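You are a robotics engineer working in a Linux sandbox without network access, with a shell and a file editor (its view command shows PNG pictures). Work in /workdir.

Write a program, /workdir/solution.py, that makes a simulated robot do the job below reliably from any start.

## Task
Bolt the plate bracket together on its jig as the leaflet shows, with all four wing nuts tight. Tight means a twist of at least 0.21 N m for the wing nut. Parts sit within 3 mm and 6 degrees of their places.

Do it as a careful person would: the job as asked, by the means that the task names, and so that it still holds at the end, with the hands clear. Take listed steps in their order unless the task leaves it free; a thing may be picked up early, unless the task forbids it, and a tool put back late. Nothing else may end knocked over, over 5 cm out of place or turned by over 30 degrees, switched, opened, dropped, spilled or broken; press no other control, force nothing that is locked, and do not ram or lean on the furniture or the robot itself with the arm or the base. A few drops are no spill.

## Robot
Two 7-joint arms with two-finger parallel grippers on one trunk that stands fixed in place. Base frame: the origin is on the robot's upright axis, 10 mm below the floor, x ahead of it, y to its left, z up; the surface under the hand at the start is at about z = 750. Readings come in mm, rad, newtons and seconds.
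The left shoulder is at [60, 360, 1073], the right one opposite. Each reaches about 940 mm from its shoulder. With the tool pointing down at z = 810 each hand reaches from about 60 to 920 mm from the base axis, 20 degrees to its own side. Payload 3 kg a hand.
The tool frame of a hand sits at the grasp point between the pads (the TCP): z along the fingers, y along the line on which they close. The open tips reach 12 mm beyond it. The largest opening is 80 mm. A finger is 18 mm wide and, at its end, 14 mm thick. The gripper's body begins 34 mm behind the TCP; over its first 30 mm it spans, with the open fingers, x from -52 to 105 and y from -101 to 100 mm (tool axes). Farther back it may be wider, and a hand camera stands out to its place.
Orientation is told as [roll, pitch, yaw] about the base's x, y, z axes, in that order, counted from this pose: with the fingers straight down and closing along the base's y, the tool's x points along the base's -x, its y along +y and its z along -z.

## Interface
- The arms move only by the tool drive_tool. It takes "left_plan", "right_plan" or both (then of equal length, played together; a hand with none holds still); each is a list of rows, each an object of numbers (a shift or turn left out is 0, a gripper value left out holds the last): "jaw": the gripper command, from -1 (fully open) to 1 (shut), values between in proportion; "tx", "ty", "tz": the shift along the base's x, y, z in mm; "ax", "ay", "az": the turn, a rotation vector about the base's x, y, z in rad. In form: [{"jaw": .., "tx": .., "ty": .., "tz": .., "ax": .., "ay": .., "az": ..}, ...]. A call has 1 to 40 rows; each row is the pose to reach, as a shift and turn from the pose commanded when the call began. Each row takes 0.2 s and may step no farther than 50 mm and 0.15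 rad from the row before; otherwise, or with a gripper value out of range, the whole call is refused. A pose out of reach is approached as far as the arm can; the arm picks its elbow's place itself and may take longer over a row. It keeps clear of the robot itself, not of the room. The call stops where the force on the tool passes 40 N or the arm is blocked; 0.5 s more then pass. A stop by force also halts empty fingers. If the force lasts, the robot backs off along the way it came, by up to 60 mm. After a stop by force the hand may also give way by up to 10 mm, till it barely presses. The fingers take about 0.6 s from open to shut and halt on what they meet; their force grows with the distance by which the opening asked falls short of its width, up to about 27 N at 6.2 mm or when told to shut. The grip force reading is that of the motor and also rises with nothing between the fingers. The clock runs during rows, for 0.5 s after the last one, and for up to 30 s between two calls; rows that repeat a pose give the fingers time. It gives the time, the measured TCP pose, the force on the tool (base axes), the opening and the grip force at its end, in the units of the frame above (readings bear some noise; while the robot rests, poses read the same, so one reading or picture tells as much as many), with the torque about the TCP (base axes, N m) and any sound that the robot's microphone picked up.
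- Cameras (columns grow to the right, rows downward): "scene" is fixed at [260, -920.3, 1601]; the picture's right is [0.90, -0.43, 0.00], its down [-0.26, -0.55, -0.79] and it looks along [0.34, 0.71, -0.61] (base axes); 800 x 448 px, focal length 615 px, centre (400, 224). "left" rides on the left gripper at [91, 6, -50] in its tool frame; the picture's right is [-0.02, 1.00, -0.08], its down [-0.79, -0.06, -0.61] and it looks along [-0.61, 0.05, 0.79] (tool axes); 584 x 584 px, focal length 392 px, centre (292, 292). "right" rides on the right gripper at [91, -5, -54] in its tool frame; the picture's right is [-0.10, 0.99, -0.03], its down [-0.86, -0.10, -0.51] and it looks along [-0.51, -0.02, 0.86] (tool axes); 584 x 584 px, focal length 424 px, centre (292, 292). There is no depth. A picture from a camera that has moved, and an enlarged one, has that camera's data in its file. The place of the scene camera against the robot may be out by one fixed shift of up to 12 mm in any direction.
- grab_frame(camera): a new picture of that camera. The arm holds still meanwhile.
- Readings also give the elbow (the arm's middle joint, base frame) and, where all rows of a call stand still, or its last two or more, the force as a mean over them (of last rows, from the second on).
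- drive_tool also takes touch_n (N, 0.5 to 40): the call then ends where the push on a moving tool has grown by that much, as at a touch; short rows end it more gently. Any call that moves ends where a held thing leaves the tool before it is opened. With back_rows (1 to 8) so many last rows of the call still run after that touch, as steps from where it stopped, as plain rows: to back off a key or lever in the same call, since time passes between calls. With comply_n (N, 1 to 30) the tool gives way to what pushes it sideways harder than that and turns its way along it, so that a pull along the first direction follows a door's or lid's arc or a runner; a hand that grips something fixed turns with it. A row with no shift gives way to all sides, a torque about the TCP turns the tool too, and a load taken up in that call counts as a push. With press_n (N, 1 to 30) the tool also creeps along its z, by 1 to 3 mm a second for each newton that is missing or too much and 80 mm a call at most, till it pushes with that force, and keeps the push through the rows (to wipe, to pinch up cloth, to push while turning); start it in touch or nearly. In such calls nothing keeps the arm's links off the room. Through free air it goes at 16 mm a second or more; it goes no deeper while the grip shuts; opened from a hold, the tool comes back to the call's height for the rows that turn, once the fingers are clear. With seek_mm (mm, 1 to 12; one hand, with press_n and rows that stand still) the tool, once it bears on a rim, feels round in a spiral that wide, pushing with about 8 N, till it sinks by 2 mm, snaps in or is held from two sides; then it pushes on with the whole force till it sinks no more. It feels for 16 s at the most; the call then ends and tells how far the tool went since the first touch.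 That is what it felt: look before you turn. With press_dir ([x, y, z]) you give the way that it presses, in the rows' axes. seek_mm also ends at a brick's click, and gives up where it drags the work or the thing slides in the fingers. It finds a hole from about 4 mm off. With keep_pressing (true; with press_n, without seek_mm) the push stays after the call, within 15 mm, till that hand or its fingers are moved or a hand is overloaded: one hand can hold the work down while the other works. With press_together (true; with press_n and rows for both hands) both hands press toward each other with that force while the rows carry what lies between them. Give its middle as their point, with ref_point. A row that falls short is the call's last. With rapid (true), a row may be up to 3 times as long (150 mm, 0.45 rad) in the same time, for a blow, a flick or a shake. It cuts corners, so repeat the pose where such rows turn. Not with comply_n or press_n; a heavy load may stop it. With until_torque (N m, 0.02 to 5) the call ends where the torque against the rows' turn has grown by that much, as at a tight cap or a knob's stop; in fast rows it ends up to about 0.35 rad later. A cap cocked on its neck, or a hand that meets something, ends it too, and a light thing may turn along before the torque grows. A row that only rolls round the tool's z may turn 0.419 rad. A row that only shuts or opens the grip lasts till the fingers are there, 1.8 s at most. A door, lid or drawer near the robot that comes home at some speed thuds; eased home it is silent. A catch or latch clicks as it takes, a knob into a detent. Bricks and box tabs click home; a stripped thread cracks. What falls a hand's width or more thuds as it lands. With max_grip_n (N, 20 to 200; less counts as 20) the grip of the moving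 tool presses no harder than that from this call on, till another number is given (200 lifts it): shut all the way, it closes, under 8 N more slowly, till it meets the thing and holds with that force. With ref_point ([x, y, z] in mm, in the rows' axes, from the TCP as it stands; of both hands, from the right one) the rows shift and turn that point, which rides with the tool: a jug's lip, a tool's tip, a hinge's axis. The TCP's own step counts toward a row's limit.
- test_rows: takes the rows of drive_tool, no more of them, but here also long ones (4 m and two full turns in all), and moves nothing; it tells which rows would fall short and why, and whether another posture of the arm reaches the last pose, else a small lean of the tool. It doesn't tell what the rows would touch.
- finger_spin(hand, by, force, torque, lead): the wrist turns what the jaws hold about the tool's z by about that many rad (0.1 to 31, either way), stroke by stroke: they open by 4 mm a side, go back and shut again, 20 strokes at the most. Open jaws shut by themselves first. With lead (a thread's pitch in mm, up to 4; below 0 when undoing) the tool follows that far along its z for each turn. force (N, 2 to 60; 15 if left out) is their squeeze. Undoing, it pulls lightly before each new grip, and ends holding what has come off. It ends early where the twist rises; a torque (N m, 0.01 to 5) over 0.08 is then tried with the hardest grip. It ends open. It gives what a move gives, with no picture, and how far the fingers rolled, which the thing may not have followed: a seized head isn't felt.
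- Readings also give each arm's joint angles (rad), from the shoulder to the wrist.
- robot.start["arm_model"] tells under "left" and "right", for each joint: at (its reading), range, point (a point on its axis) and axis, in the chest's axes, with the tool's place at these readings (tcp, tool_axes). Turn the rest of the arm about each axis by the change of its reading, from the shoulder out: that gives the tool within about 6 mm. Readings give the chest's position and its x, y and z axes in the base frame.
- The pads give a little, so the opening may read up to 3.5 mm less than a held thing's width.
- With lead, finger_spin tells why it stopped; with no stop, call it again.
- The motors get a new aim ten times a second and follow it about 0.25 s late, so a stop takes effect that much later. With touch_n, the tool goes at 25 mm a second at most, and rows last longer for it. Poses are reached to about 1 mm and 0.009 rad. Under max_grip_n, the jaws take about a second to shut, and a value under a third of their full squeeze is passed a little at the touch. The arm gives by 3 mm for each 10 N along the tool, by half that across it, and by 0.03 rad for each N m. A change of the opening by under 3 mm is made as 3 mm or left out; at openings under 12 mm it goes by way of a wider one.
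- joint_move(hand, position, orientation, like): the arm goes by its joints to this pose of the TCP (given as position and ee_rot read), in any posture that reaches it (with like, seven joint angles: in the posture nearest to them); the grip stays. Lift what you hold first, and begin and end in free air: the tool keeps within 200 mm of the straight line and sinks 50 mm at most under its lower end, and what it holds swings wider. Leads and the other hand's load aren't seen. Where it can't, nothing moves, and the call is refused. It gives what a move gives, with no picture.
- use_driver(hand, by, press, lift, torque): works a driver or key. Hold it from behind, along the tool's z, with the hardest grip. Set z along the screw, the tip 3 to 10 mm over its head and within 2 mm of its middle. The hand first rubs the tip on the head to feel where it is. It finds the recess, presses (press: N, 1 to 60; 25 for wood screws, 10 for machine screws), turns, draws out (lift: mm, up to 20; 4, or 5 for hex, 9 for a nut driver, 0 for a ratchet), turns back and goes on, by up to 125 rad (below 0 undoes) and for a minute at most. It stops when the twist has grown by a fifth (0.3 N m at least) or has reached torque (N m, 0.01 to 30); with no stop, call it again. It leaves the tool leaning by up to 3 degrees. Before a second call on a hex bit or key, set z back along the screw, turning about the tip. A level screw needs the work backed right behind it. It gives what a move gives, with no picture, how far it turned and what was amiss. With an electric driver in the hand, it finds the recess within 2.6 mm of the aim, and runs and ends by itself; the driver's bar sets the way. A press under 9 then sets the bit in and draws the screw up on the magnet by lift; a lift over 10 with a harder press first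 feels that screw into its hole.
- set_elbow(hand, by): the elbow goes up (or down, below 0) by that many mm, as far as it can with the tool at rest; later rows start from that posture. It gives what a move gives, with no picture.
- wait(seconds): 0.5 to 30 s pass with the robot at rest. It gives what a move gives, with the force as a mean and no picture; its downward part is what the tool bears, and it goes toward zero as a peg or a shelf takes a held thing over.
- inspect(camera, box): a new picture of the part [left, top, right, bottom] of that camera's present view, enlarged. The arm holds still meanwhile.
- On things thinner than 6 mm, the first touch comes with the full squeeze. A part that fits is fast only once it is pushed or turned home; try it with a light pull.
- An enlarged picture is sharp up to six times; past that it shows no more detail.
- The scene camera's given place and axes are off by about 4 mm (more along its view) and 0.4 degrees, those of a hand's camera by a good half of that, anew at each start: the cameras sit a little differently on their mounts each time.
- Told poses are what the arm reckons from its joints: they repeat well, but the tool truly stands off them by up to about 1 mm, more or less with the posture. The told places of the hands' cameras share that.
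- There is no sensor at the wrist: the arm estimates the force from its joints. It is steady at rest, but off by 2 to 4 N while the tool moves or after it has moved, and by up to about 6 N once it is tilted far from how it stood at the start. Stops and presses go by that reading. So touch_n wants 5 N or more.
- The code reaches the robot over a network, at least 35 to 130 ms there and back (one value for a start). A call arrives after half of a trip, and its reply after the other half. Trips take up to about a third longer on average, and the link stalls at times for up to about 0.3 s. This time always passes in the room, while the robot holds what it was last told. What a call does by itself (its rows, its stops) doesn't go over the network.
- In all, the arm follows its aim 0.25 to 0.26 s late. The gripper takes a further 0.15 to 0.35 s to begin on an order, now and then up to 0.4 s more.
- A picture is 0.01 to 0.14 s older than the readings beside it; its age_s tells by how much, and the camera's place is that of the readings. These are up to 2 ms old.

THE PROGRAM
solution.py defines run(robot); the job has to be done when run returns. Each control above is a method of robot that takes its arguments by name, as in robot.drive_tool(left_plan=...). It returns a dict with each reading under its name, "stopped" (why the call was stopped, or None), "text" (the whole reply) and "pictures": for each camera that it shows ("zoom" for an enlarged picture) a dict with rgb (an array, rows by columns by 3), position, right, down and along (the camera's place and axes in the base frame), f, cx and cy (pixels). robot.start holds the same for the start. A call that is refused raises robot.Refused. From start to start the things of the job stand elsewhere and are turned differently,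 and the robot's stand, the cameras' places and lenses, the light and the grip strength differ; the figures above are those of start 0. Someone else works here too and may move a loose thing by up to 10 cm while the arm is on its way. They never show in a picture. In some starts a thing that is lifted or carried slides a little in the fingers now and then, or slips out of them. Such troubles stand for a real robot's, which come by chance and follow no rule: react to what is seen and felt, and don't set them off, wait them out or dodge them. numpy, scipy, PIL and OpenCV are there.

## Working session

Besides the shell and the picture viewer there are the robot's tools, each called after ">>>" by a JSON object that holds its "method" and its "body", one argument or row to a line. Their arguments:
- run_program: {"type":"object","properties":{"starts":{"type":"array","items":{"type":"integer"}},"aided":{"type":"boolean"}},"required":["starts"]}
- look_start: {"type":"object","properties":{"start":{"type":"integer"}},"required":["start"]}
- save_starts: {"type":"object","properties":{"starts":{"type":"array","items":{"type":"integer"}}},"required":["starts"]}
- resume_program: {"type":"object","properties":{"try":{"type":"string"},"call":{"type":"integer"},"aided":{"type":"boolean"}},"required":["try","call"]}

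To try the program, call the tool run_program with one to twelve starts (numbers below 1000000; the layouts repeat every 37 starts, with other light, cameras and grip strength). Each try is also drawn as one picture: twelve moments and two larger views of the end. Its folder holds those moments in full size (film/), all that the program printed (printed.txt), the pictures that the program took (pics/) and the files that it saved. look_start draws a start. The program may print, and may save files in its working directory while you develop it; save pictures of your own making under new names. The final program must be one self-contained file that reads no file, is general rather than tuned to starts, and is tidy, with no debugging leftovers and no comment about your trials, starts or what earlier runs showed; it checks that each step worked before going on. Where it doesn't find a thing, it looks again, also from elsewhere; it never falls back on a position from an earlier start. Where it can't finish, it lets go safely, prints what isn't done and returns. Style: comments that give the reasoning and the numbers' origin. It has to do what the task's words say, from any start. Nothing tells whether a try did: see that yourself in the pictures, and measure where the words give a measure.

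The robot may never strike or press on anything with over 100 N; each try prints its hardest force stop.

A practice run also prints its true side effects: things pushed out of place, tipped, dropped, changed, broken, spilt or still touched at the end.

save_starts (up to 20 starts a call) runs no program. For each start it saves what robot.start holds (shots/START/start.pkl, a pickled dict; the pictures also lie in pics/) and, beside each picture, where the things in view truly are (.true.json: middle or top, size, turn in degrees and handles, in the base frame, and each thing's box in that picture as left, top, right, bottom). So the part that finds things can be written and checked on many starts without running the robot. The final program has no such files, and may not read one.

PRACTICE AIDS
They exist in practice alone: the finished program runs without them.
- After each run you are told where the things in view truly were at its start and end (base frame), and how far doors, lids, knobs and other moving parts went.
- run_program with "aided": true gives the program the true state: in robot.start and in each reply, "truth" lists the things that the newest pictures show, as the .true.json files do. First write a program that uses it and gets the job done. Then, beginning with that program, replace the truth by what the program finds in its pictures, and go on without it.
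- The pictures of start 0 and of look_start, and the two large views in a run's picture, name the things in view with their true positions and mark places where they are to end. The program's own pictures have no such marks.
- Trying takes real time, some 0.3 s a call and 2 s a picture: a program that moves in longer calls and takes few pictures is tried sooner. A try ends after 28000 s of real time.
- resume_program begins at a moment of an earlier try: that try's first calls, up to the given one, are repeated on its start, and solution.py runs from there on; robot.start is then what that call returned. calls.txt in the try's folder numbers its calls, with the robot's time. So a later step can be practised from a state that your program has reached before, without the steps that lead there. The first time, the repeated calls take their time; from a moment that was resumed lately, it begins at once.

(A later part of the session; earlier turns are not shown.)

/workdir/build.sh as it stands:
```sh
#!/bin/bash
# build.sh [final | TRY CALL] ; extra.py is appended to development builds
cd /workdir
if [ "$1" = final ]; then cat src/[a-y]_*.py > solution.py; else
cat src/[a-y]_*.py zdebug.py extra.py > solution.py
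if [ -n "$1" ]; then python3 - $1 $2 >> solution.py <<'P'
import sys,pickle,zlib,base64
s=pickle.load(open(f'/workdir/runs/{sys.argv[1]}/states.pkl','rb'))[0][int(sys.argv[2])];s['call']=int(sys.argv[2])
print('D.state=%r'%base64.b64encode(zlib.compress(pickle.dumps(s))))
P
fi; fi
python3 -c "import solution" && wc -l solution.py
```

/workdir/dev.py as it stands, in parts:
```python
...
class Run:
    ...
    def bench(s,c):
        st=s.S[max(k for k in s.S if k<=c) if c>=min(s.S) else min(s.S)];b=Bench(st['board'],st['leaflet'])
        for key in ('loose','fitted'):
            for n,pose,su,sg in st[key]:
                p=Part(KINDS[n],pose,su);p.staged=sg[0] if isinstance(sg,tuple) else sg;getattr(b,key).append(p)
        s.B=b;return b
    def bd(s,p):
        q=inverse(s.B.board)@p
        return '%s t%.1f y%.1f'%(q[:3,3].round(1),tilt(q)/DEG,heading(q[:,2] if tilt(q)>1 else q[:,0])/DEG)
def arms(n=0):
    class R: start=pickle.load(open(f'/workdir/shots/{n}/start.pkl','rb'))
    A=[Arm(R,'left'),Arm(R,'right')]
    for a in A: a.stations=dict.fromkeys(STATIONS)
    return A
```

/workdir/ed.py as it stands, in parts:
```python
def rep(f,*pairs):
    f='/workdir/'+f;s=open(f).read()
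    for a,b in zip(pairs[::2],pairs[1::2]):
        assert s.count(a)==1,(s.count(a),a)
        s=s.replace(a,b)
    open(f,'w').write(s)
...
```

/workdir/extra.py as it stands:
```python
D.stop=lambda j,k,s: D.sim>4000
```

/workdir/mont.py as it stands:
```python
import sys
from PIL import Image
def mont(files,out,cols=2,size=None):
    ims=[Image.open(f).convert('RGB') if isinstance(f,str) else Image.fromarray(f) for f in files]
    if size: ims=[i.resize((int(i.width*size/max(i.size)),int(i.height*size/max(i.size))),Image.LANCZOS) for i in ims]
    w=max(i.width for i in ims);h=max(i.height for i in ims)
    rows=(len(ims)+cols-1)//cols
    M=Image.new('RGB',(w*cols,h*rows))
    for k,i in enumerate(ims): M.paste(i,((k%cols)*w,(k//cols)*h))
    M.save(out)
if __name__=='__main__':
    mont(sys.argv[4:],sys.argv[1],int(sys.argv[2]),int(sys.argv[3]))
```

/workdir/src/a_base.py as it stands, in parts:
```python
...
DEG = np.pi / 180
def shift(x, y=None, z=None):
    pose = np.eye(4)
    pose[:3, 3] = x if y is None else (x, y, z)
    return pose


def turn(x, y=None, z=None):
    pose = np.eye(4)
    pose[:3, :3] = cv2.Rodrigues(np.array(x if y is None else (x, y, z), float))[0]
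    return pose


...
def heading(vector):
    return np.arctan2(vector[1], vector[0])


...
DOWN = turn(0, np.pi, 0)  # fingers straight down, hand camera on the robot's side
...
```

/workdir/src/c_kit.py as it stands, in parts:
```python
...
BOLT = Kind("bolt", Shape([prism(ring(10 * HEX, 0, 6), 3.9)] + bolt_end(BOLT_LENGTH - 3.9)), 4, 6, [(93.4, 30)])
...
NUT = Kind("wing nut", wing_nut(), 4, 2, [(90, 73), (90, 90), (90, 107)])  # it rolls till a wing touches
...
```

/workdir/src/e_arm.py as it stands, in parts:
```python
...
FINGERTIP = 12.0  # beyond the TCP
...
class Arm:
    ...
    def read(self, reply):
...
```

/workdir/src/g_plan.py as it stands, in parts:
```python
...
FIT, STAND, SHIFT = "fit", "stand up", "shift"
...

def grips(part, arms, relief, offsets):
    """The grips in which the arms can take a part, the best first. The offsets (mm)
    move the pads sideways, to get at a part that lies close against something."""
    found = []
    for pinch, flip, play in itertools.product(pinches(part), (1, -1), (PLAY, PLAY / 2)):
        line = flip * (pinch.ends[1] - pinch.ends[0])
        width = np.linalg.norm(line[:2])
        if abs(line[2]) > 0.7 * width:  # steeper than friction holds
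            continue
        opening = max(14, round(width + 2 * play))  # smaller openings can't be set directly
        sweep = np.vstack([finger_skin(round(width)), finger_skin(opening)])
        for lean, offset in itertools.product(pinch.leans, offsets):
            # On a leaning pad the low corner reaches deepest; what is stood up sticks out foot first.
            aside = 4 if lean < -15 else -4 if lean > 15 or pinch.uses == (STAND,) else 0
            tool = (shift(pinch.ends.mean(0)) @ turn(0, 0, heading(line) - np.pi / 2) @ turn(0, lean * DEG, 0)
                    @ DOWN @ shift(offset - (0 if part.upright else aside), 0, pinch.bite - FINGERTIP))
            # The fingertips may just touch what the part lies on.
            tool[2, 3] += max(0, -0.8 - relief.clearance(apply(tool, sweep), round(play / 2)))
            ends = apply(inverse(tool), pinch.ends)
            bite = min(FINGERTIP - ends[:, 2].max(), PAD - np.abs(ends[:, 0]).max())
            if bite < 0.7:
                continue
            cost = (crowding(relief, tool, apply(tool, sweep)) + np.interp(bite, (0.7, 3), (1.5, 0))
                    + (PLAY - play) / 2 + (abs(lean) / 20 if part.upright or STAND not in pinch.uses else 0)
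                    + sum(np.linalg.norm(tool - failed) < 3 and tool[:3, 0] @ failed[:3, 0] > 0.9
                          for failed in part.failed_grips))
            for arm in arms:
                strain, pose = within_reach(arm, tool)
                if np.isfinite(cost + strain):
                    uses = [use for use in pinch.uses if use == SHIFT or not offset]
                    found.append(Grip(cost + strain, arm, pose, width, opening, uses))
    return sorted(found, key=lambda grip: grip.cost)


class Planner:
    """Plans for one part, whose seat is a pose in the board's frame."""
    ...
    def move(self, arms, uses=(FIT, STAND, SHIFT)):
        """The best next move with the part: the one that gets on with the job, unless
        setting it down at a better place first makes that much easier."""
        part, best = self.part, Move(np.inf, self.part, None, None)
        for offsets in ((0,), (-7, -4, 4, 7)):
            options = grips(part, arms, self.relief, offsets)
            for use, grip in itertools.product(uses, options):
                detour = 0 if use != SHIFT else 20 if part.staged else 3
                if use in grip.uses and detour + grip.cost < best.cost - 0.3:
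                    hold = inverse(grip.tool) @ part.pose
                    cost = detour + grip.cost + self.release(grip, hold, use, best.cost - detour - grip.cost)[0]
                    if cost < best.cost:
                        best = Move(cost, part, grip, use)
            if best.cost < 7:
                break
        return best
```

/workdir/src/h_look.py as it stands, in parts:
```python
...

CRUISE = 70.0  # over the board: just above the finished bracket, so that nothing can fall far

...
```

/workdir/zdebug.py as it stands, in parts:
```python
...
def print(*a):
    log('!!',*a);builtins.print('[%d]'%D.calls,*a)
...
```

View /workdir/runs/011_start3/d0199.jpg

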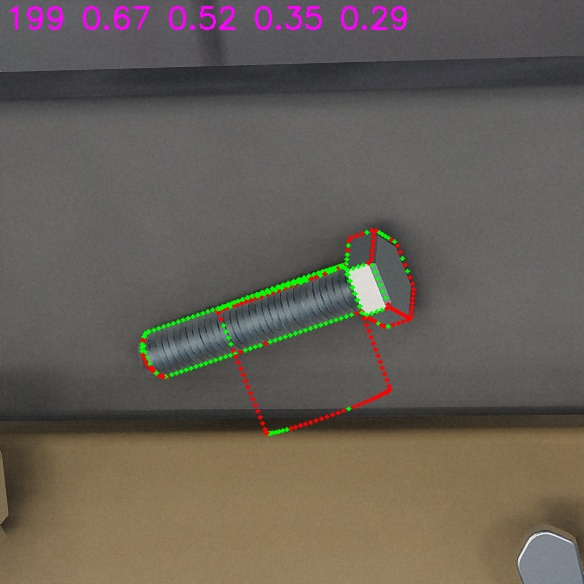

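```bash
cd /workdir && cat > e8.py <<'E'
from ed import *
rep('g_plan','''def grips(part, arms, relief, offsets):
    """The grips in which the arms can take a part, the best first. The offsets (mm)
    move the pads sideways, to get at a part that lies close against something."""''','''def grips(part, arms, relief, dodges):
    """The grips in which the arms can take a part, the best first. A dodge moves the pads
    sideways (mm) and turns them (degrees), to get at a part that lies close against something."""''',
'for lean, offset in itertools.product(pinch.leans, offsets):','for lean, (offset, skew) in itertools.product(pinch.leans, dodges):',
'''            tool = (shift(pinch.ends.mean(0)) @ turn(0, 0, heading(line) - np.pi / 2) @ turn(0, lean * DEG, 0)
                    @ DOWN @ shift(offset - (0 if part.upright else aside), 0, pinch.bite - FINGERTIP))''',
'''            tool = (shift(pinch.ends.mean(0)) @ turn(0, 0, heading(line) + (skew - 90) * DEG) @ turn(0, lean * DEG, 0)
                    @ DOWN @ shift(offset - (0 if part.upright else aside), 0, pinch.bite - FINGERTIP))''',
'if use == SHIFT or not offset]','if use == SHIFT or not (offset or skew)]',
'''        for offsets in ((0,), (-7, -4, 4, 7)):
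            options = grips(part, arms, self.relief, offsets)''','''        for offsets, skews in (((0,), (0,)), ((-7, -4, 4, 7), (0,)), ((-3, 0, 3), (-14, 14))):
            options = grips(part, arms, self.relief, list(itertools.product(offsets, skews)))''')
E
cat ed.py; python3 e8.py && cat > t7.py <<'E'
exec(open('/workdir/dev.py').read())
r=Run('011_start3');b=r.bench(225);A=arms(3)
p=[p for p in b.loose if p.kind is BOLT][0]
for k in range(2):
    t=time.time();m=Planner(b,A,p,shift(0,90,17.8)).move(A);print(m.use,m.cost,m.grip and (m.grip.width,r.bd(m.grip.tool)),time.time()-t)
    b.loose=[q for q in b.loose if q.kind is not NUT]
E
python3 t7.py
```

```text
def rep(f,*pairs):
    f='/workdir/'+f;s=open(f).read()
    for a,b in zip(pairs[::2],pairs[1::2]):
        assert s.count(a)==1,(s.count(a),a)
        s=s.replace(a,b)
    open(f,'w').write(s)
def cut(f,a,b,new):
    """replace from a up to (not including) b"""
    f='/workdir/'+f;s=open(f).read()
    assert s.count(a)==1,(s.count(a),a)
    i=s.index(a);j=s.index(b,i+1) if b else len(s)
    open(f,'w').write(s[:i]+new+s[j:])
[-244.5 -299.    -2.6] t95.2 y-73.9 [-239.127 -317.519   -4.308] [('wing nut', '[-211.3 -364.1    6.5] t90.2 y-159.9'), ('wing nut', '[-196.2 -276.4    6.6] t90.5 y159.4'), ('wing nut', '[-206.2 -364.    17.3] t89.4 y-159.1'), ('bolt', '[-244.5 -299.    -2.6] t95.2 y-73.9'), ('wing nut', '[-198.2 -271.6   13.8] t91.2 y158.3')]
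0 []
0 []
6.000000000000032 4 -11.086276003920261 [inf, np.float64(0.0)] [np.float64(0.0), inf]
6.000000000000032 2 -11.085543582045261 [inf, np.float64(0.0)] [np.float64(0.0), inf]
6.000000000000032 4 -9.185142521355488 [inf, np.float64(0.0)] [np.float64(0.0), inf]
6.000000000000032 2 -9.184654240105488 [inf, np.float64(0.0)] [np.float64(0.0), inf]
6.000000000000032 4 -10.266319594964443 [inf, np.float64(0.0)] [np.float64(0.0), inf]
6.000000000000032 2 -10.265831313714443 [inf, np.float64(0.0)] [np.float64(0.0), inf]
11.499999999999982 4 -7.742962738314304 [inf, np.float64(0.0)] [np.float64(0.0), inf]
11.499999999999982 2 -7.741986175814304 [inf, np.float64(0.0)] [np.float64(0.0), inf]
38.6404239367465 4 -26.941196228445847 [np.float64(0.0), np.float64(0.0)] [np.float64(0.0), np.float64(0.0)]
38.6404239367465 2 -16.072543884695847 [np.float64(0.0), np.float64(0.0)] [np.float64(0.0), np.float64(0.0)]
168Traceback (most recent call last):
  File "/workdir/e8.py", line 2, in <module>
    rep('g_plan','''def grips(part, arms, relief, offsets):
    ~~~^^^^^^^^^^^^^^^^^^^^^^^^^^^^^^^^^^^^^^^^^^^^^^^^^^^^
        """The grips in which the arms can take a part, the best first. The offsets (mm)
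        ^^^^^^^^^^^^^^^^^^^^^^^^^^^^^^^^^^^^^^^^^^^^^^^^^^^^^^^^^^^^^^^^^^^^^^^^^^^^^^^^
    ...<10 lines>...
                options = grips(part, arms, self.relief, offsets)''','''        for offsets, skews in (((0,), (0,)), ((-7, -4, 4, 7), (0,)), ((-3, 0, 3), (-14, 14))):
                ^^^^^^^^^^^^^^^^^^^^^^^^^^^^^^^^^^^^^^^^^^^^^^^^^^^^^^^^^^^^^^^^^^^^^^^^^^^^^^^^^^^^^^^^^^^^^^^^^^^^^^^^^^^^^^^^^^^^^^^^^^^^^^^^^^^^^^^^^^^^^^^^^^^^^^
                options = grips(part, arms, self.relief, list(itertools.product(offsets, skews)))''')
                ^^^^^^^^^^^^^^^^^^^^^^^^^^^^^^^^^^^^^^^^^^^^^^^^^^^^^^^^^^^^^^^^^^^^^^^^^^^^^^^^^^^^^
  File "/workdir/ed.py", line 2, in rep
    f='/workdir/'+f;s=open(f).read()
                      ~~~~^^^
FileNotFoundError: [Errno 2] No such file or directory: '/workdir/g_plan'
```

```bash
cd /workdir && sed -i "s#f='/workdir/'+f;#f='/workdir/'+(f if '.' in f else 'src/'+f+'.py');#" ed.py && python3 e8.py && cat > t7.py <<'E'
exec(open('/workdir/dev.py').read())
r=Run('011_start3');b=r.bench(225);A=arms(3)
p=[p for p in b.loose if p.kind is BOLT][0]
for k in range(2):
    t=time.time();m=Planner(b,A,p,shift(0,90,17.8)).move(A);print(m.use,m.cost,m.grip and (m.grip.width,r.bd(m.grip.tool)),time.time()-t)
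    b.loose=[q for q in b.loose if q.kind is not NUT]
E
python3 t7.py; ./build.sh 011_start19 610
```

```text
shift 7.1761292408229815 (np.float64(38.6404239367465), '[-242.1 -317.6    2.7] t180.0 y-56.4') 0.7773983478546143
shift 6.736455639687346 (np.float64(38.6404239367465), '[-245.9 -319.5    2.7] t180.0 y-56.4') 0.7146267890930176
1806 solution.py
```

>>> {"method": "resume_program", "body": {
  "try": "011_start19",
  "call": 610
}}

```text
start 19: the program ran to its end; ended at 1508 s after 286 calls; force stops 0; side effects: none; picture: runs/022_start19/film.png
truly, at the start (base frame, mm): slim bracket plate middle [507.0, 191.0, 772.0], turned 90.0 degrees; grey felt liner middle [603.0, 386.0, 773.0], turned 174.0 degrees; slim bracket plate middle [605.0, 498.0, 772.0], turned -165.0 degrees; long bolt middle [432.0, 56.0, 776.0], turned -131.0 degrees; white spacer middle [683.0, -124.0, 764.0], turned 27.0 degrees; wide washer middle [558.0, 18.0, 767.0], turned -105.0 degrees; long bolt middle [592.0, -128.0, 776.0], turned -161.0 degrees; white spacer middle [654.0, -155.0, 764.0], turned -158.0 degrees; wide washer middle [558.0, -40.0, 767.0], turned 101.0 degrees; long bolt middle [598.0, 47.0, 776.0], turned 32.0 degrees; white spacer middle [615.0, -38.0, 764.0], turned -145.0 degrees; wide washer middle [556.0, -98.0, 767.0], turned 92.0 degrees; long bolt middle [699.0, 46.0, 776.0], turned 18.0 degrees; white spacer middle [603.0, -162.0, 764.0], turned 101.0 degrees; wide washer middle [556.0, -156.0, 767.0], turned 87.0 degrees; wing nut middle [477.0, 336.0, 763.0], turned -130.0 degrees
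truly, at the end (base frame, mm): slim bracket plate middle [639.0, 186.0, 785.0], turned 90.0 degrees; grey felt liner middle [635.0, 187.0, 787.0], turned 90.0 degrees; slim bracket plate middle [616.0, 185.0, 800.0], turned 93.0 degrees; long bolt middle [631.0, 215.0, 789.0], turned -153.0 degrees; wide washer middle [538.0, 293.0, 765.0], turned -46.0 degrees; long bolt middle [629.0, 156.0, 792.0], turned 34.0 degrees; wide washer middle [576.0, 210.0, 757.0], turned 85.0 degrees; long bolt middle [629.0, 96.0, 794.0], turned 28.0 degrees; white spacer middle [628.0, 96.0, 795.0], turned -122.0 degrees; wide washer middle [620.0, 95.0, 804.0], turned 110.0 degrees; long bolt middle [632.0, 277.0, 789.0], turned -24.0 degrees; wide washer middle [617.0, 155.0, 803.0], turned 10.0 degrees; wing nut middle [620.0, 159.0, 817.0], turned 56.0 degrees; wing nut middle [609.0, 155.0, 809.0], turned 85.0 degrees; wing nut middle [501.0, 8.0, 765.0], turned 82.0 degrees; wing nut middle [613.0, 95.0, 811.0], turned -124.0 degrees
[724] Trying again: the wing nut isn't seen on its bolt.
[729] Trying again: no wing nut is where one was seen.
[767] Trying again: the wing nut isn't seen on its bolt.
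[772] Trying again: no wing nut is where one was seen.
[796] Trying again: the fingers met something on their way to the wing nut.
[806] Trying again: the fingers met something on their way to the wing nut.
[816] Trying again: the fingers met something on their way to the wing nut.
[825] Trying again: the fingers met something on their way to the wing nut.
[834] Trying again: the fingers met something on their way to the wing nut.
[843] Trying again: the fingers met something on their way to the wing nut.
[848] Trying again: no wing nut is where one was seen.
[895] Giving up: too many tries have failed.
[896] fitted 16 real 823
```

```bash
cd /workdir && cut -c1-260 runs/022_start19/log.txt | sed 's/np.float64//g' | awk '$1<=730' | head -90
```

```text
 612    0.0  choose wing nut [-90.   50.2]
 612    0.0    move -> fit wing nut at [-183.7    -0.25    0.18] t1.6 y110.0 cost 0.03 grip 0.00 L [-183.84    0.06   16.98] lean0 roll43 (0.1s)
 612    0.0    move -> shift wing nut at [-218.9   -25.41    6.29] t87.4 y93.7 cost 5.13 grip 0.40 R [-210.71  -25.4    12.65] lean0 roll35 (0.6s)
 612    0.0    move -> shift wing nut at [-218.97   45.8     6.51] t87.4 y95.4 cost 4.70 grip 0.00 R [-210.78   45.8    12.87] lean0 roll32 (0.6s)
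 612    0.0    move -> stand up wing nut at [-162.26  142.38    6.54] t90.3 y-128.5 cost 2.63 grip 0.04 L [-174.49  152.09   11.95] lean5 roll-36 (3.9s)
 612    0.0    move -> stand up wing nut at [-208.82 -193.4     6.53] t90.2 y-52.2 cost 2.27 grip 0.00 R [-221.16 -202.95   11.93] lean5 roll-6 (5.1s)
 615  985.9    . joint_move {'hand': 'left', 'position': [440.0, 576.0, 1015.9306400061121], 'orientation': [-5.551115123125783e-17, -2.220446049250313e-16, 0.5168759705867076], 'like': [0.2, -0.1, 0.1, 2.2, 0, 1, 0.3]} F [1.1, 0.5, 0.0] T [-0.05, 0.09, -0.1] 
 619  994.3  measure -> left [-184.06   -0.03    0.03] t0.1 y112.5 [0.85] (0.5s)
 619  994.3  move -> fit wing nut at [-184.06   -0.03    0.02] t0.1 y112.5 cost 0.02 grip 0.00 L [-184.07   -0.06   16.82] lean0 roll45 (0.1s)
 619  994.3  pick 
 623 1004.9    lower -> 0.41 L [-184.07   -0.06   16.82] lean0 roll45 (0.0s)
 625 1008.4  pick -> w 31.3 hold [-0.22  0.02 17.21] (0.1s)
 626 1010.8      check_hold w 31.3
 627 1010.8      check_hold -> [ 0.26  0.03 -0.39] [-0.41  0.05 -0.12] [0.97] (0.0s)
 628 1012.2      settle_at -> [ 0.36 -0.11 -0.35] [0.15 0.09 0.12] (0.0s)
 628 1012.2    line_up -> part at [ -0.41 -90.65  59.88] t0.2 y139.6 [0.97, 0.68] (0.2s)
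 635 1023.8      settle_at -> [-0.29  0.2  -0.2 ] [ 0.06  0.22 -0.12] (0.0s)
 637 1028.0      . drive_tool {'until_torque': 0.3} F [1.1, 1.2, 0.1] T [-0.19, 0.18, -0.1] w 13.7 at [ -0.72 -90.52  77.7 ] 
 639 1030.3    stroke -> False seen ['[ -0.03 -89.74  55.59] t0.5 y74.3'] [0.91] now [ -0.3  -90.33  55.31] t0.0 y5.0 (0.2s)
 642 1034.5      settle_at -> [-0.39  0.2   0.21] [ 0.   -0.11 -0.11] (0.0s)
 644 1039.0      . drive_tool {'until_torque': 0.3} F [2.3, 1.3, -0.8] T [-0.15, 0.14, -0.1] w 14.0 at [ -0.62 -90.52  77.2 ] 
 646 1041.3    stroke -> False seen ['[ -0.6  -90.78  55.52] t0.3 y1.6'] [0.93] now [ -0.3  -90.33  54.82] t0.0 y-174.7 (0.2s)
 649 1045.7      settle_at -> [0.31 0.4  0.12] [0.17 0.04 0.16] (0.0s)
 651 1050.0      . drive_tool {'until_torque': 0.3} F [2.2, 0.1, -1.3] T [-0.05, 0.07, -0.15] w 14.0 at [ -0.33 -90.22  77.2 ] 
 653 1052.4    stroke -> False seen ['[ -0.37 -90.48  55.1 ] t0.7 y14.2'] [0.89] now [ -0.3  -90.33  54.32] t0.0 y-165.7 (0.2s)
 656 1056.6      settle_at -> [ 0.31  0.4  -0.18] [0.12 0.17 0.1 ] (0.0s)
 658 1060.9      . drive_tool {'until_torque': 0.3} F [1.8, 0.3, -0.8] T [-0.04, 0.25, -0.08] w 14.0 at [ -0.62 -90.42  76.7 ] 
 660 1063.2    stroke -> False seen ['[ -0.67 -90.75  54.63] t0.3 y20.5'] [0.91] now [ -0.3  -90.33  53.82] t0.0 y-159.3 (0.2s)
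 663 1067.4      settle_at -> [-0.09 -0.2   0.22] [ 0.1  -0.21  0.17] (0.0s)
 665 1071.8      . drive_tool {'until_torque': 0.3} F [2.8, 1.8, -1.7] T [-0.13, 0.23, -0.18] w 14.0 at [ -0.43 -90.22  75.8 ] 
 667 1074.1    stroke -> False seen ['[ -0.38 -90.7   54.15] t0.3 y26.2'] [0.91] now [ -0.3  -90.33  53.32] t0.0 y-153.6 (0.2s)
 670 1078.3      settle_at -> [-0.09 -0.2   0.22] [0.18 0.25 0.09] (0.0s)
 672 1082.6      . drive_tool {'until_torque': 0.3} F [1.8, 2.9, 0.4] T [-0.26, 0.19, -0.13] w 14.0 at [ -0.72 -90.72  75.1 ] 
 674 1085.0    stroke -> False seen ['[ -0.35 -90.97  53.66] t0.4 y32.6'] [0.88] now [ -0.3  -90.33  52.82] t0.0 y-147.3 (0.2s)
 677 1089.2      settle_at -> [ 0.31 -0.3  -0.18] [-0.14  0.18  0.06] (0.0s)
 679 1093.5      . drive_tool {'until_torque': 0.3} F [-0.8, 1.8, -0.3] T [-0.18, -0.14, -0.14] w 14.0 at [ -0.52 -90.32  75.2 ] 
 681 1095.8    stroke -> False seen ['[ -0.25 -90.79  53.15] t0.3 y39.4'] [0.83] now [ -0.3  -90.33  52.32] t0.0 y-140.4 (0.2s)
 681 1095.8  fit -> ['[ -0.25 -90.79  53.15] t0.3 y39.4'] [0.83] (1.5s)
 681 1095.8  choose wing nut [-90.   50.2]
 685 1102.3  measure -> left [ -0.53 -90.4   52.85] t0.4 y-134.0 [0.88] (0.5s)
 685 1102.3  note_fitted -> wing nut 16 real 265 (0.0s)
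 685 1102.3  choose wing nut [-30.   50.2]
 685 1102.3    move -> shift wing nut at [-218.9   -25.41    6.29] t87.4 y93.7 cost 4.61 grip 0.00 L [-210.71  -25.4    12.65] lean0 roll-63 (0.6s)
 685 1102.3    move -> shift wing nut at [-218.97   45.8     6.51] t87.4 y95.4 cost 4.68 grip 0.00 R [-210.78   45.8    12.87] lean0 roll32 (0.6s)
 685 1102.3    move -> stand up wing nut at [-162.26  142.38    6.54] t90.3 y-128.5 cost 2.68 grip 0.04 L [-174.49  152.09   11.95] lean5 roll-36 (4.8s)
 685 1102.3    move -> stand up wing nut at [-208.82 -193.4     6.53] t90.2 y-52.2 cost 2.28 grip 0.00 R [-221.16 -202.95   11.93] lean5 roll-6 (5.3s)
 690 1127.3  measure -> right [-207.15 -194.91    7.37] t90.2 y-52.4 [0.82] (0.4s)
 690 1127.3  move -> stand up wing nut at [-207.15 -194.91    6.51] t90.2 y-52.4 cost 3.38 grip 1.09 R [-219.53 -204.41   11.93] lean5 roll-6 (3.5s)
 690 1127.3  pick 
 694 1137.9      . drive_tool {'touch_n': 8.0} F [0.2, 1.4, 2.1] T [-0.1, 0.0, 0.01] w 39.2 at [-220.21 -204.52   13.68] ['stopped in row 4 (right hand): the force on the tool changed by as much as was asked; the commanded pose now l']
 695 1138.8    lower -> 1.65 R [-219.53 -204.41   11.93] lean5 roll-6 (0.0s)
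 697 1142.4  pick -> w 30.2 hold [-14.99  -0.04   8.47] (0.1s)
 698 1148.2  check_hold w 30.2
 699 1148.2  check_hold -> [-0.15 -0.33 -0.69] [-0.37  0.78  0.43] [0.88] (0.0s)
 701 1151.8  lower -> 0.14 R [-181.61 -139.7    20.65] lean54 roll112 (0.0s)
 704 1155.2  identify -> [-180.3  -139.69   11.04] wing nut [-184.82 -137.51    1.72] t1.7 y46.7 [0.76] (0.4s)
 704 1155.2  choose wing nut [-30.   50.2]
 704 1155.2    move -> fit wing nut at [-184.82 -137.51    0.19] t1.7 y46.7 cost 0.07 grip 0.00 L [-185.15 -137.65   16.99] lean0 roll-6 (0.1s)
 709 1171.4  measure -> left [-184.89 -137.77    0.01] t0.4 y47.3 [0.87] (0.4s)
 709 1171.4  move -> fit wing nut at [-184.89 -137.77    0.05] t0.4 y47.3 cost 0.07 grip 0.00 L [-184.83 -137.71   16.85] lean0 roll-5 (0.0s)
 709 1171.4  pick 
 713 1177.7    lower -> 0.13 L [-184.83 -137.71   16.85] lean0 roll-5 (0.0s)
 715 1181.3  pick -> w 31.3 hold [-0.67 -0.05 16.93] (0.1s)
 716 1185.3      check_hold w 31.3
 717 1185.3      check_hold -> [-0.1  -0.33 -0.64] [ 0.14 -0.2   0.07] [0.94] (0.1s)
 718 1186.7      settle_at -> [ 0.28  0.17 -0.26] [-0.1   0.07  0.24] (0.0s)
 718 1186.7    line_up -> part at [  0.36 -30.47  59.89] t0.1 y144.0 [0.94, 0.74] (0.2s)
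 724 1196.7  !! Trying again: the wing nut isn't seen on its bolt.
 725 1197.9  choose wing nut [-30.   50.2]
 729 1204.7  measure -> left None [0.39] (1.0s)
 729 1204.7  !! Trying again: no wing nut is where one was seen.
 730 1206.4  choose wing nut [-30.   50.2]
 730 1206.4    move -> shift wing nut at [-218.9   -25.41    6.29] t87.4 y93.7 cost 4.61 grip 0.00 L [-210.71  -25.4    12.65] lean0 roll-63 (0.6s)
 730 1206.4    move -> shift wing nut at [-218.97   45.8     6.51] t87.4 y95.4 cost 4.68 grip 0.00 R [-210.78   45.8    12.87] lean0 roll32 (0.6s)
 730 1206.4    move -> stand up wing nut at [-162.26  142.38    6.54] t90.3 y-128.5 cost 2.54 grip 0.04 L [-174.49  152.09   11.95] lean5 roll-36 (3.9s)
```

View /workdir/runs/022_start19/film.png

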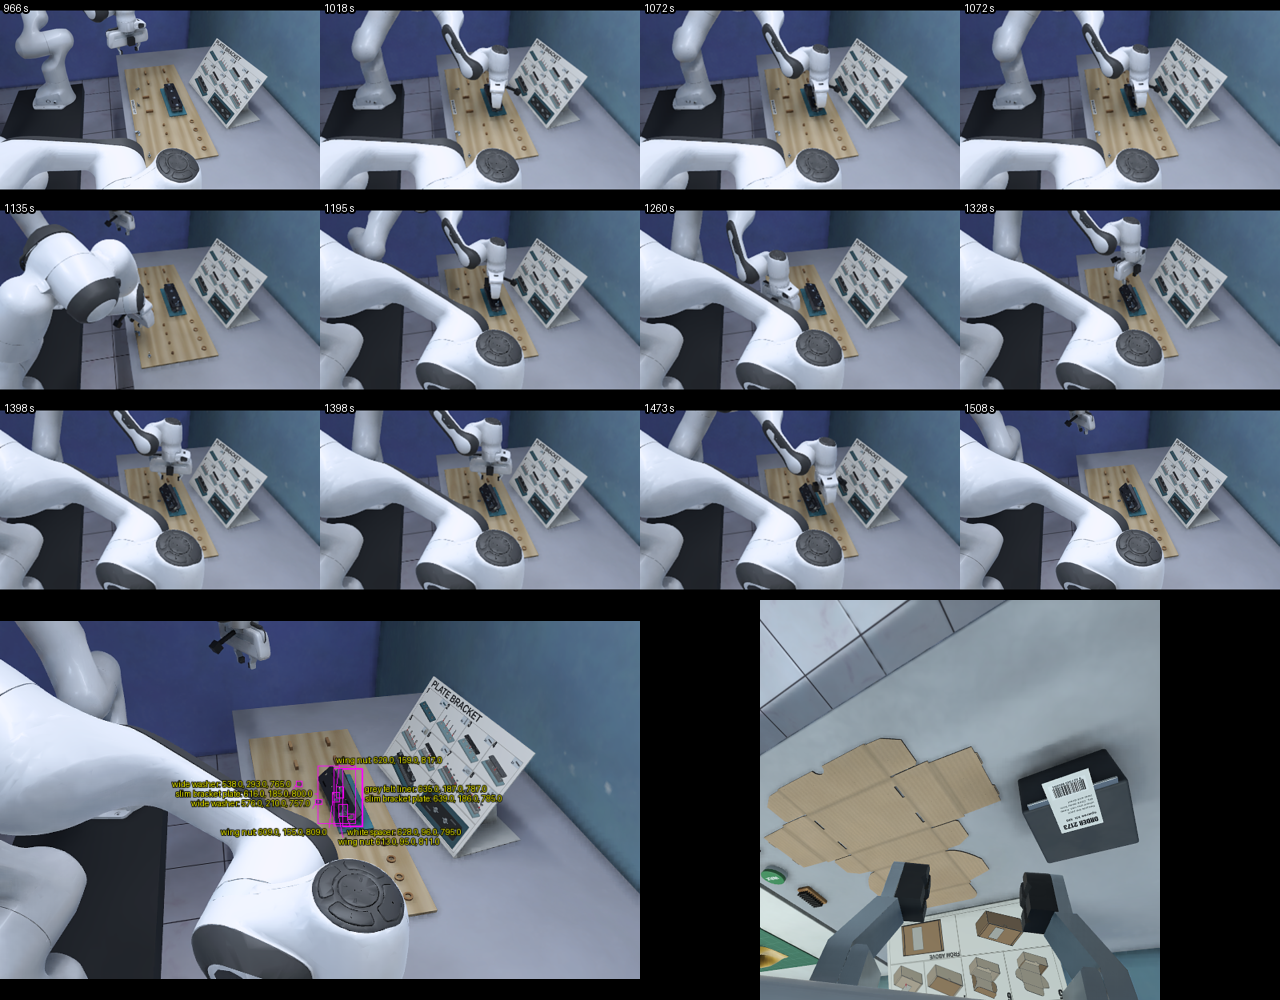

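```bash
cd /workdir && R=runs/022_start19; ls $R/d07[1-6]*; python3 mont.py tmp/m.jpg 3 500 $R/d0717.jpg $R/d0724.jpg $R/d0727.jpg $R/d0729.jpg $R/d0760.jpg $R/d0767.jpg; awk '($1>=626&&$1<=636)||($1>=716&&$1<=726)' $R/trace.txt | cut -c1-200
```

```text
runs/022_start19/d0711.jpg
runs/022_start19/d0717.jpg
runs/022_start19/d0724.jpg
runs/022_start19/d0727.jpg
runs/022_start19/d0729.jpg
runs/022_start19/d0732.jpg
runs/022_start19/d0734.jpg
runs/022_start19/d0736.jpg
runs/022_start19/d0743.jpg
runs/022_start19/d0748.jpg
runs/022_start19/d0750.jpg
runs/022_start19/d0752.jpg
runs/022_start19/d0754.jpg
runs/022_start19/d0760.jpg
runs/022_start19/d0767.jpg
626 1010.8 l at [ -0.3 -90.3  87.6] r73 step [183.3 -91.5  -0. ] err [ 0.2  0.2 -0.4] [-0.2  0.   0.1] F [ 1.8  2.3 -0.3] -0.23 w 31.3 q [ 0.7  0.6 -0.3  1.9  0.2  0.7  1.1] 
628 1012.2 l at [ -0.4 -90.5  76.7] r73 step [  0.1  -0.5 -10.9] err [ 0.4 -0.1 -0.3] [0.2 0.1 0.1] F [ 0.7  3.1 -0.5] -0.22 w 31.3 q [ 0.7  0.6 -0.3  1.9  0.2  0.7  1.1] 
629 1013.8 l at [ -0.4 -90.7  73.1] r73 step [ 0.  0. -4.] err [ 0.4  0.1 -0.7] [0.2 0.1 0.1] F [0.9 2.5 2.3] -0.18 w 31.3 q [ 0.7  0.6 -0.2  1.9  0.2  0.7  1.1] 
630 1017.7 l at [ -0.2 -90.2  72.2] r-175 step [ 0.   0.  -0.7] err [ 0.2 -0.4 -0.5] [-0.1  0.2  0.3] F [0.9 3.2 2.6] -0.06 w 31.3 q [-0.1  0.7  0.5  1.8 -0.5  0.7 -2.7] 
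631 1019.3 l at [ -0.4 -90.3  71.8] r-175 step [0. 0. 0.] err [ 0.4 -0.3 -0.1] [-0.1  0.2  0.3] F [0.4 2.1 0.5] -0.22 w 40.3 q [-0.1  0.7  0.5  1.8 -0.5  0.7 -2.7] 
632 1020.7 l at [ -0.3 -90.4  82.5] r-175 step [ 0.   0.  10.6] err [ 0.3 -0.2 -0.2] [-0.2  0.3  0.3] F [ 1.4  0.1 -0.4] -0.22 w 40.3 q [-0.1  0.7  0.5  1.9 -0.5  0.7 -2.7] 
633 1022.4 l at [ -0.1 -90.8  82.1] r-84 step [0. 0. 0.] err [0.1 0.2 0.2] [ 0.1  0.1 -0.1] F [2.  1.9 0.6] -0.06 w 14.4 q [ 0.2  0.6  0.3  1.9 -0.2  0.7 -1.3] 
635 1023.8 l at [ -0.  -90.5  87.2] r-82 step [-0.3  0.3  4.7] err [-0.3  0.2 -0.2] [ 0.1  0.2 -0.1] F [ 0.3  0.2 -0.3] -0.17 w 14.4 q [ 0.2  0.6  0.3  1.9 -0.2  0.7 -1.3] 
636 1025.2 l at [ -0.9 -90.4  77.4] r-82 step [ 0.   0.  -9.5] err [0.6 0.1 0.1] [ 0.1  0.2 -0. ] F [0.3 2.1 1.1] -0.12 w 14.4 q [ 0.2  0.6  0.3  1.9 -0.2  0.7 -1.3] 
716 1185.3 l at [ -1.2 -30.6  87.5] r73 step [185.4 105.7  -0. ] err [ 0.9  0.1 -0.5] [0.  0.3 0.1] F [1.4 0.7 0.1] -0.21 w 31.3 q [ 0.2  0.5  0.2  2.  -0.1  0.7  1.4] 
718 1186.7 l at [ -0.3 -30.9  76.2] r73 step [  0.3  -0.2 -11. ] err [ 0.3  0.2 -0.3] [-0.1  0.1  0.2] F [ 0.4  2.8 -1. ] -0.1 w 31.3 q [ 0.2  0.6  0.2  1.9 -0.1  0.7  1.4] 
719 1188.2 l at [ -0.2 -30.9  72.8] r73 step [ 0.  0. -4.] err [ 0.2  0.2 -0.9] [-0.1  0.1  0.2] F [0.4 1.9 0.8] -0.04 w 31.3 q [ 0.2  0.6  0.1  1.9 -0.1  0.6  1.4] 
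720 1192.2 l at [ -0.5 -31.2  72.1] r-175 step [ 0.   0.  -0.7] err [ 0.5  0.5 -0.8] [-0.4 -0.1  0.2] F [0.7 3.  3. ] 0.0 w 31.3 q [-0.5  0.8  0.9  1.9 -0.9  0.9 -2.5] 
721 1193.6 l at [ -0.5 -31.1  71. ] r-175 step [0. 0. 0.] err [0.5 0.4 0.3] [ 0.1 -0.2  0.2] F [ 0.2  1.1 -0.1] -0.02 w 40.3 q [-0.5  0.9  0.9  1.9 -0.9  0.9 -2.5] 
722 1194.9 l at [ -0.6 -30.7  81.7] r-175 step [ 0.  0. 11.] err [ 0.6 -0.   0.5] [ 0.1 -0.2  0.2] F [ 0.4  2.6 -1.6] -0.21 w 40.3 q [-0.5  0.8  0.9  1.9 -0.9  0.9 -2.5] 
723 1196.7 l at [  0.1 -30.9  83.6] r-85 step [0. 0. 0.] err [-0.1  0.2 -1.4] [ 0.3  0.3 -0.3] F [1.8 1.1 1.1] -0.1 w 14.4 q [-0.3  0.7  0.7  1.9 -0.6  0.8 -1.1] 
725 1197.9 l at [  0.1 -30.8  83.6] r-85 step [0.  0.  0.1] err [-0.1  0.1 -1.3] [ 0.3  0.3 -0.2] F [1.7 1.2 1.2] -0.09 w 14.4 q [-0.3  0.7  0.7  1.9 -0.6  0.8 -1.1] 
726 1200.6 l at [  1.7 -23.1 176.6] r-90 step [ 2.5  7.7 94.2] err [ 0.7  0.1 -0.1] [-0.  -0.1 -0.3] F [1.9 2.4 1.1] -0.26 w 69.5 q [-0.4  0.5  0.8  1.9 -0.5  0.9 -1.3] 
```

View /workdir/tmp/m.jpg

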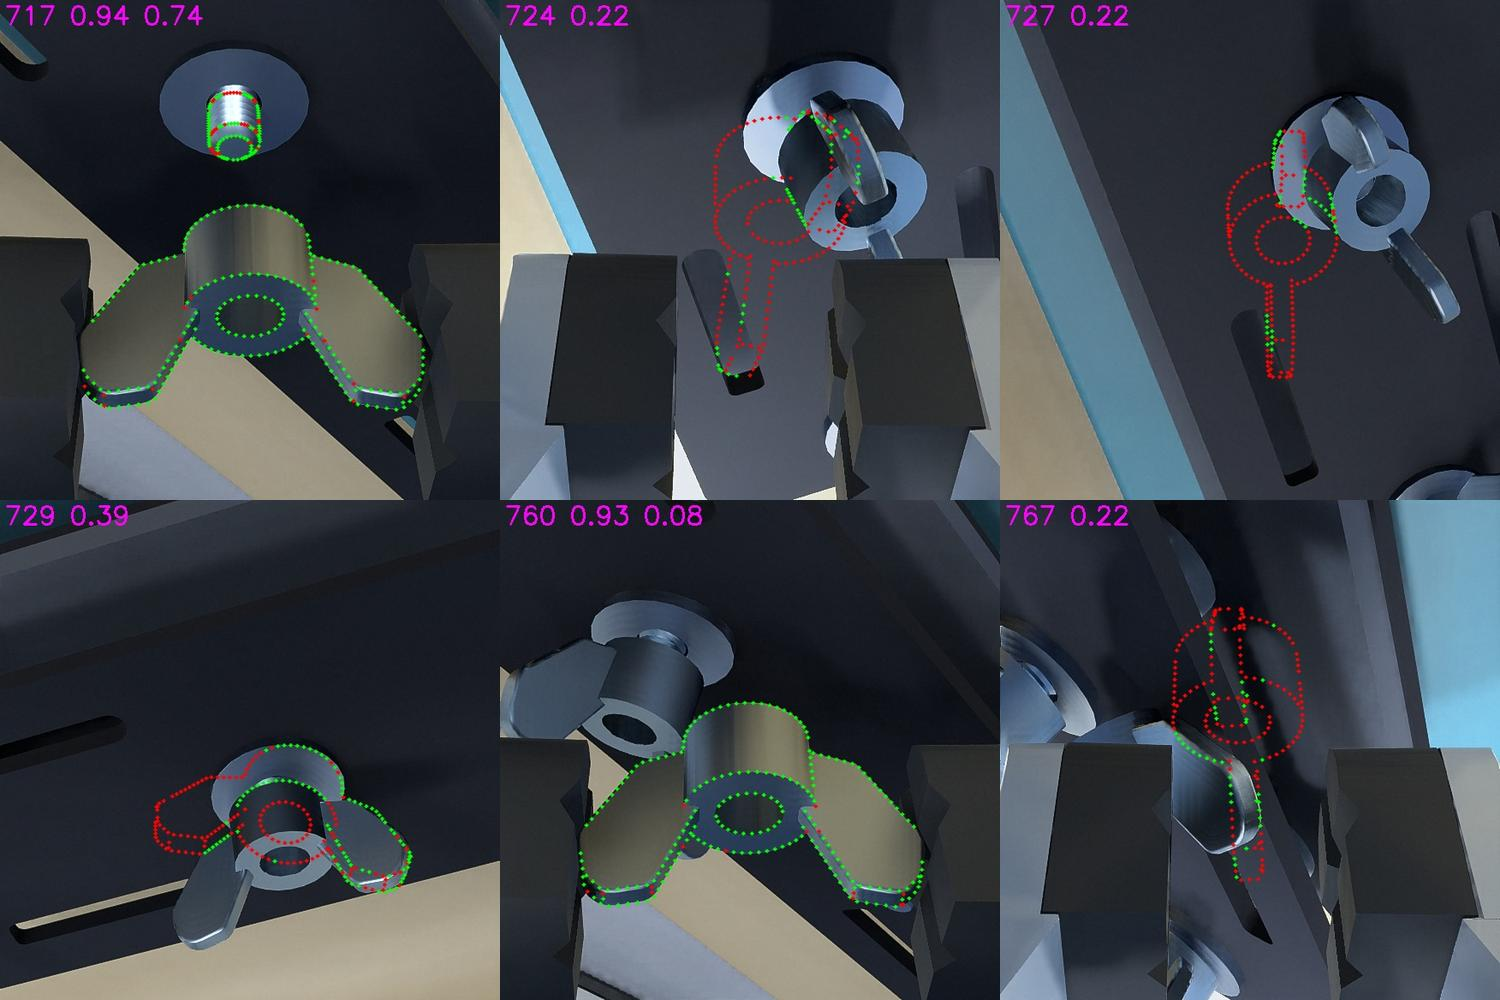

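```bash
cd /workdir && cat > e8.py <<'E'
from ed import *
rep('h_look','CRUISE = 70.0  # over the board: just above the finished bracket, so that nothing can fall far','CRUISE = 79.0  # over the board: 6 mm above a nut on its bolt\'s tip, and so low that nothing can fall far')
E
python3 e8.py; ./build.sh 022_start19 704; sed -n 1,3p runs/022_start19/calls.txt | cut -c1-150; tail -2 runs/022_start19/calls.txt | cut -c1-150; grep -n "1155.2" runs/022_start19/calls.txt | cut -c1-150
```

```text
1806 solution.py
1 3.4 s drive_tool
2 5.4 s drive_tool
3 5.5 s inspect
895 1503.6 s inspect
896 1508.2 s drive_tool
703:703 1155.2 s drive_tool
704:704 1155.2 s inspect
```

```bash
cd /workdir && ./build.sh 011_start19 610; nproc
```

```text
1806 solution.py
2
```

>>> {"method": "resume_program", "body": {
  "try": "011_start19",
  "call": 610
}}

```text
start 19: the program ran to its end; ended at 1989 s after 531 calls; force stops 0; side effects: none; picture: runs/023_start19/film.png
truly, at the start (base frame, mm): slim bracket plate middle [507.0, 191.0, 772.0], turned 90.0 degrees; grey felt liner middle [603.0, 386.0, 773.0], turned 174.0 degrees; slim bracket plate middle [605.0, 498.0, 772.0], turned -165.0 degrees; long bolt middle [432.0, 56.0, 776.0], turned -131.0 degrees; white spacer middle [683.0, -124.0, 764.0], turned 27.0 degrees; wide washer middle [558.0, 18.0, 767.0], turned -105.0 degrees; long bolt middle [592.0, -128.0, 776.0], turned -161.0 degrees; white spacer middle [654.0, -155.0, 764.0], turned -158.0 degrees; wide washer middle [558.0, -40.0, 767.0], turned 101.0 degrees; long bolt middle [598.0, 47.0, 776.0], turned 32.0 degrees; white spacer middle [615.0, -38.0, 764.0], turned -145.0 degrees; wide washer middle [556.0, -98.0, 767.0],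 turned 92.0 degrees; long bolt middle [699.0, 46.0, 776.0], turned 18.0 degrees; white spacer middle [603.0, -162.0, 764.0], turned 101.0 degrees; wide washer middle [556.0, -156.0, 767.0], turned 87.0 degrees; wing nut middle [477.0, 336.0, 763.0], turned -130.0 degrees
truly, at the end (base frame, mm): slim bracket plate middle [644.0, 187.0, 780.0], turned 89.0 degrees; grey felt liner middle [644.0, 187.0, 784.0], turned 90.0 degrees; slim bracket plate middle [644.0, 188.0, 804.0], turned 89.0 degrees; long bolt middle [645.0, 217.0, 794.0], turned -163.0 degrees; wide washer middle [645.0, 277.0, 806.0], turned -76.0 degrees; long bolt middle [644.0, 157.0, 794.0], turned -163.0 degrees; wide washer middle [645.0, 217.0, 806.0], turned 120.0 degrees; long bolt middle [643.0, 97.0, 794.0], turned 16.0 degrees; white spacer middle [644.0, 97.0, 794.0], turned -135.0 degrees; wide washer middle [644.0, 97.0, 806.0], turned 104.0 degrees; long bolt middle [645.0, 277.0, 794.0], turned -43.0 degrees; wide washer middle [644.0, 157.0, 806.0], turned 120.0 degrees; wing nut middle [645.0, 217.0, 815.0], turned -138.0 degrees; wing nut middle [644.0, 157.0, 815.0], turned -137.0 degrees; wing nut middle [645.0, 277.0, 815.0], turned -139.0 degrees; wing nut middle [643.0, 97.0, 815.0], turned -180.0 degrees
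[867] Trying again: no wing nut is where one was seen.
[872] Trying again: no wing nut is where one was seen.
[1141] fitted 19 real 2201
```

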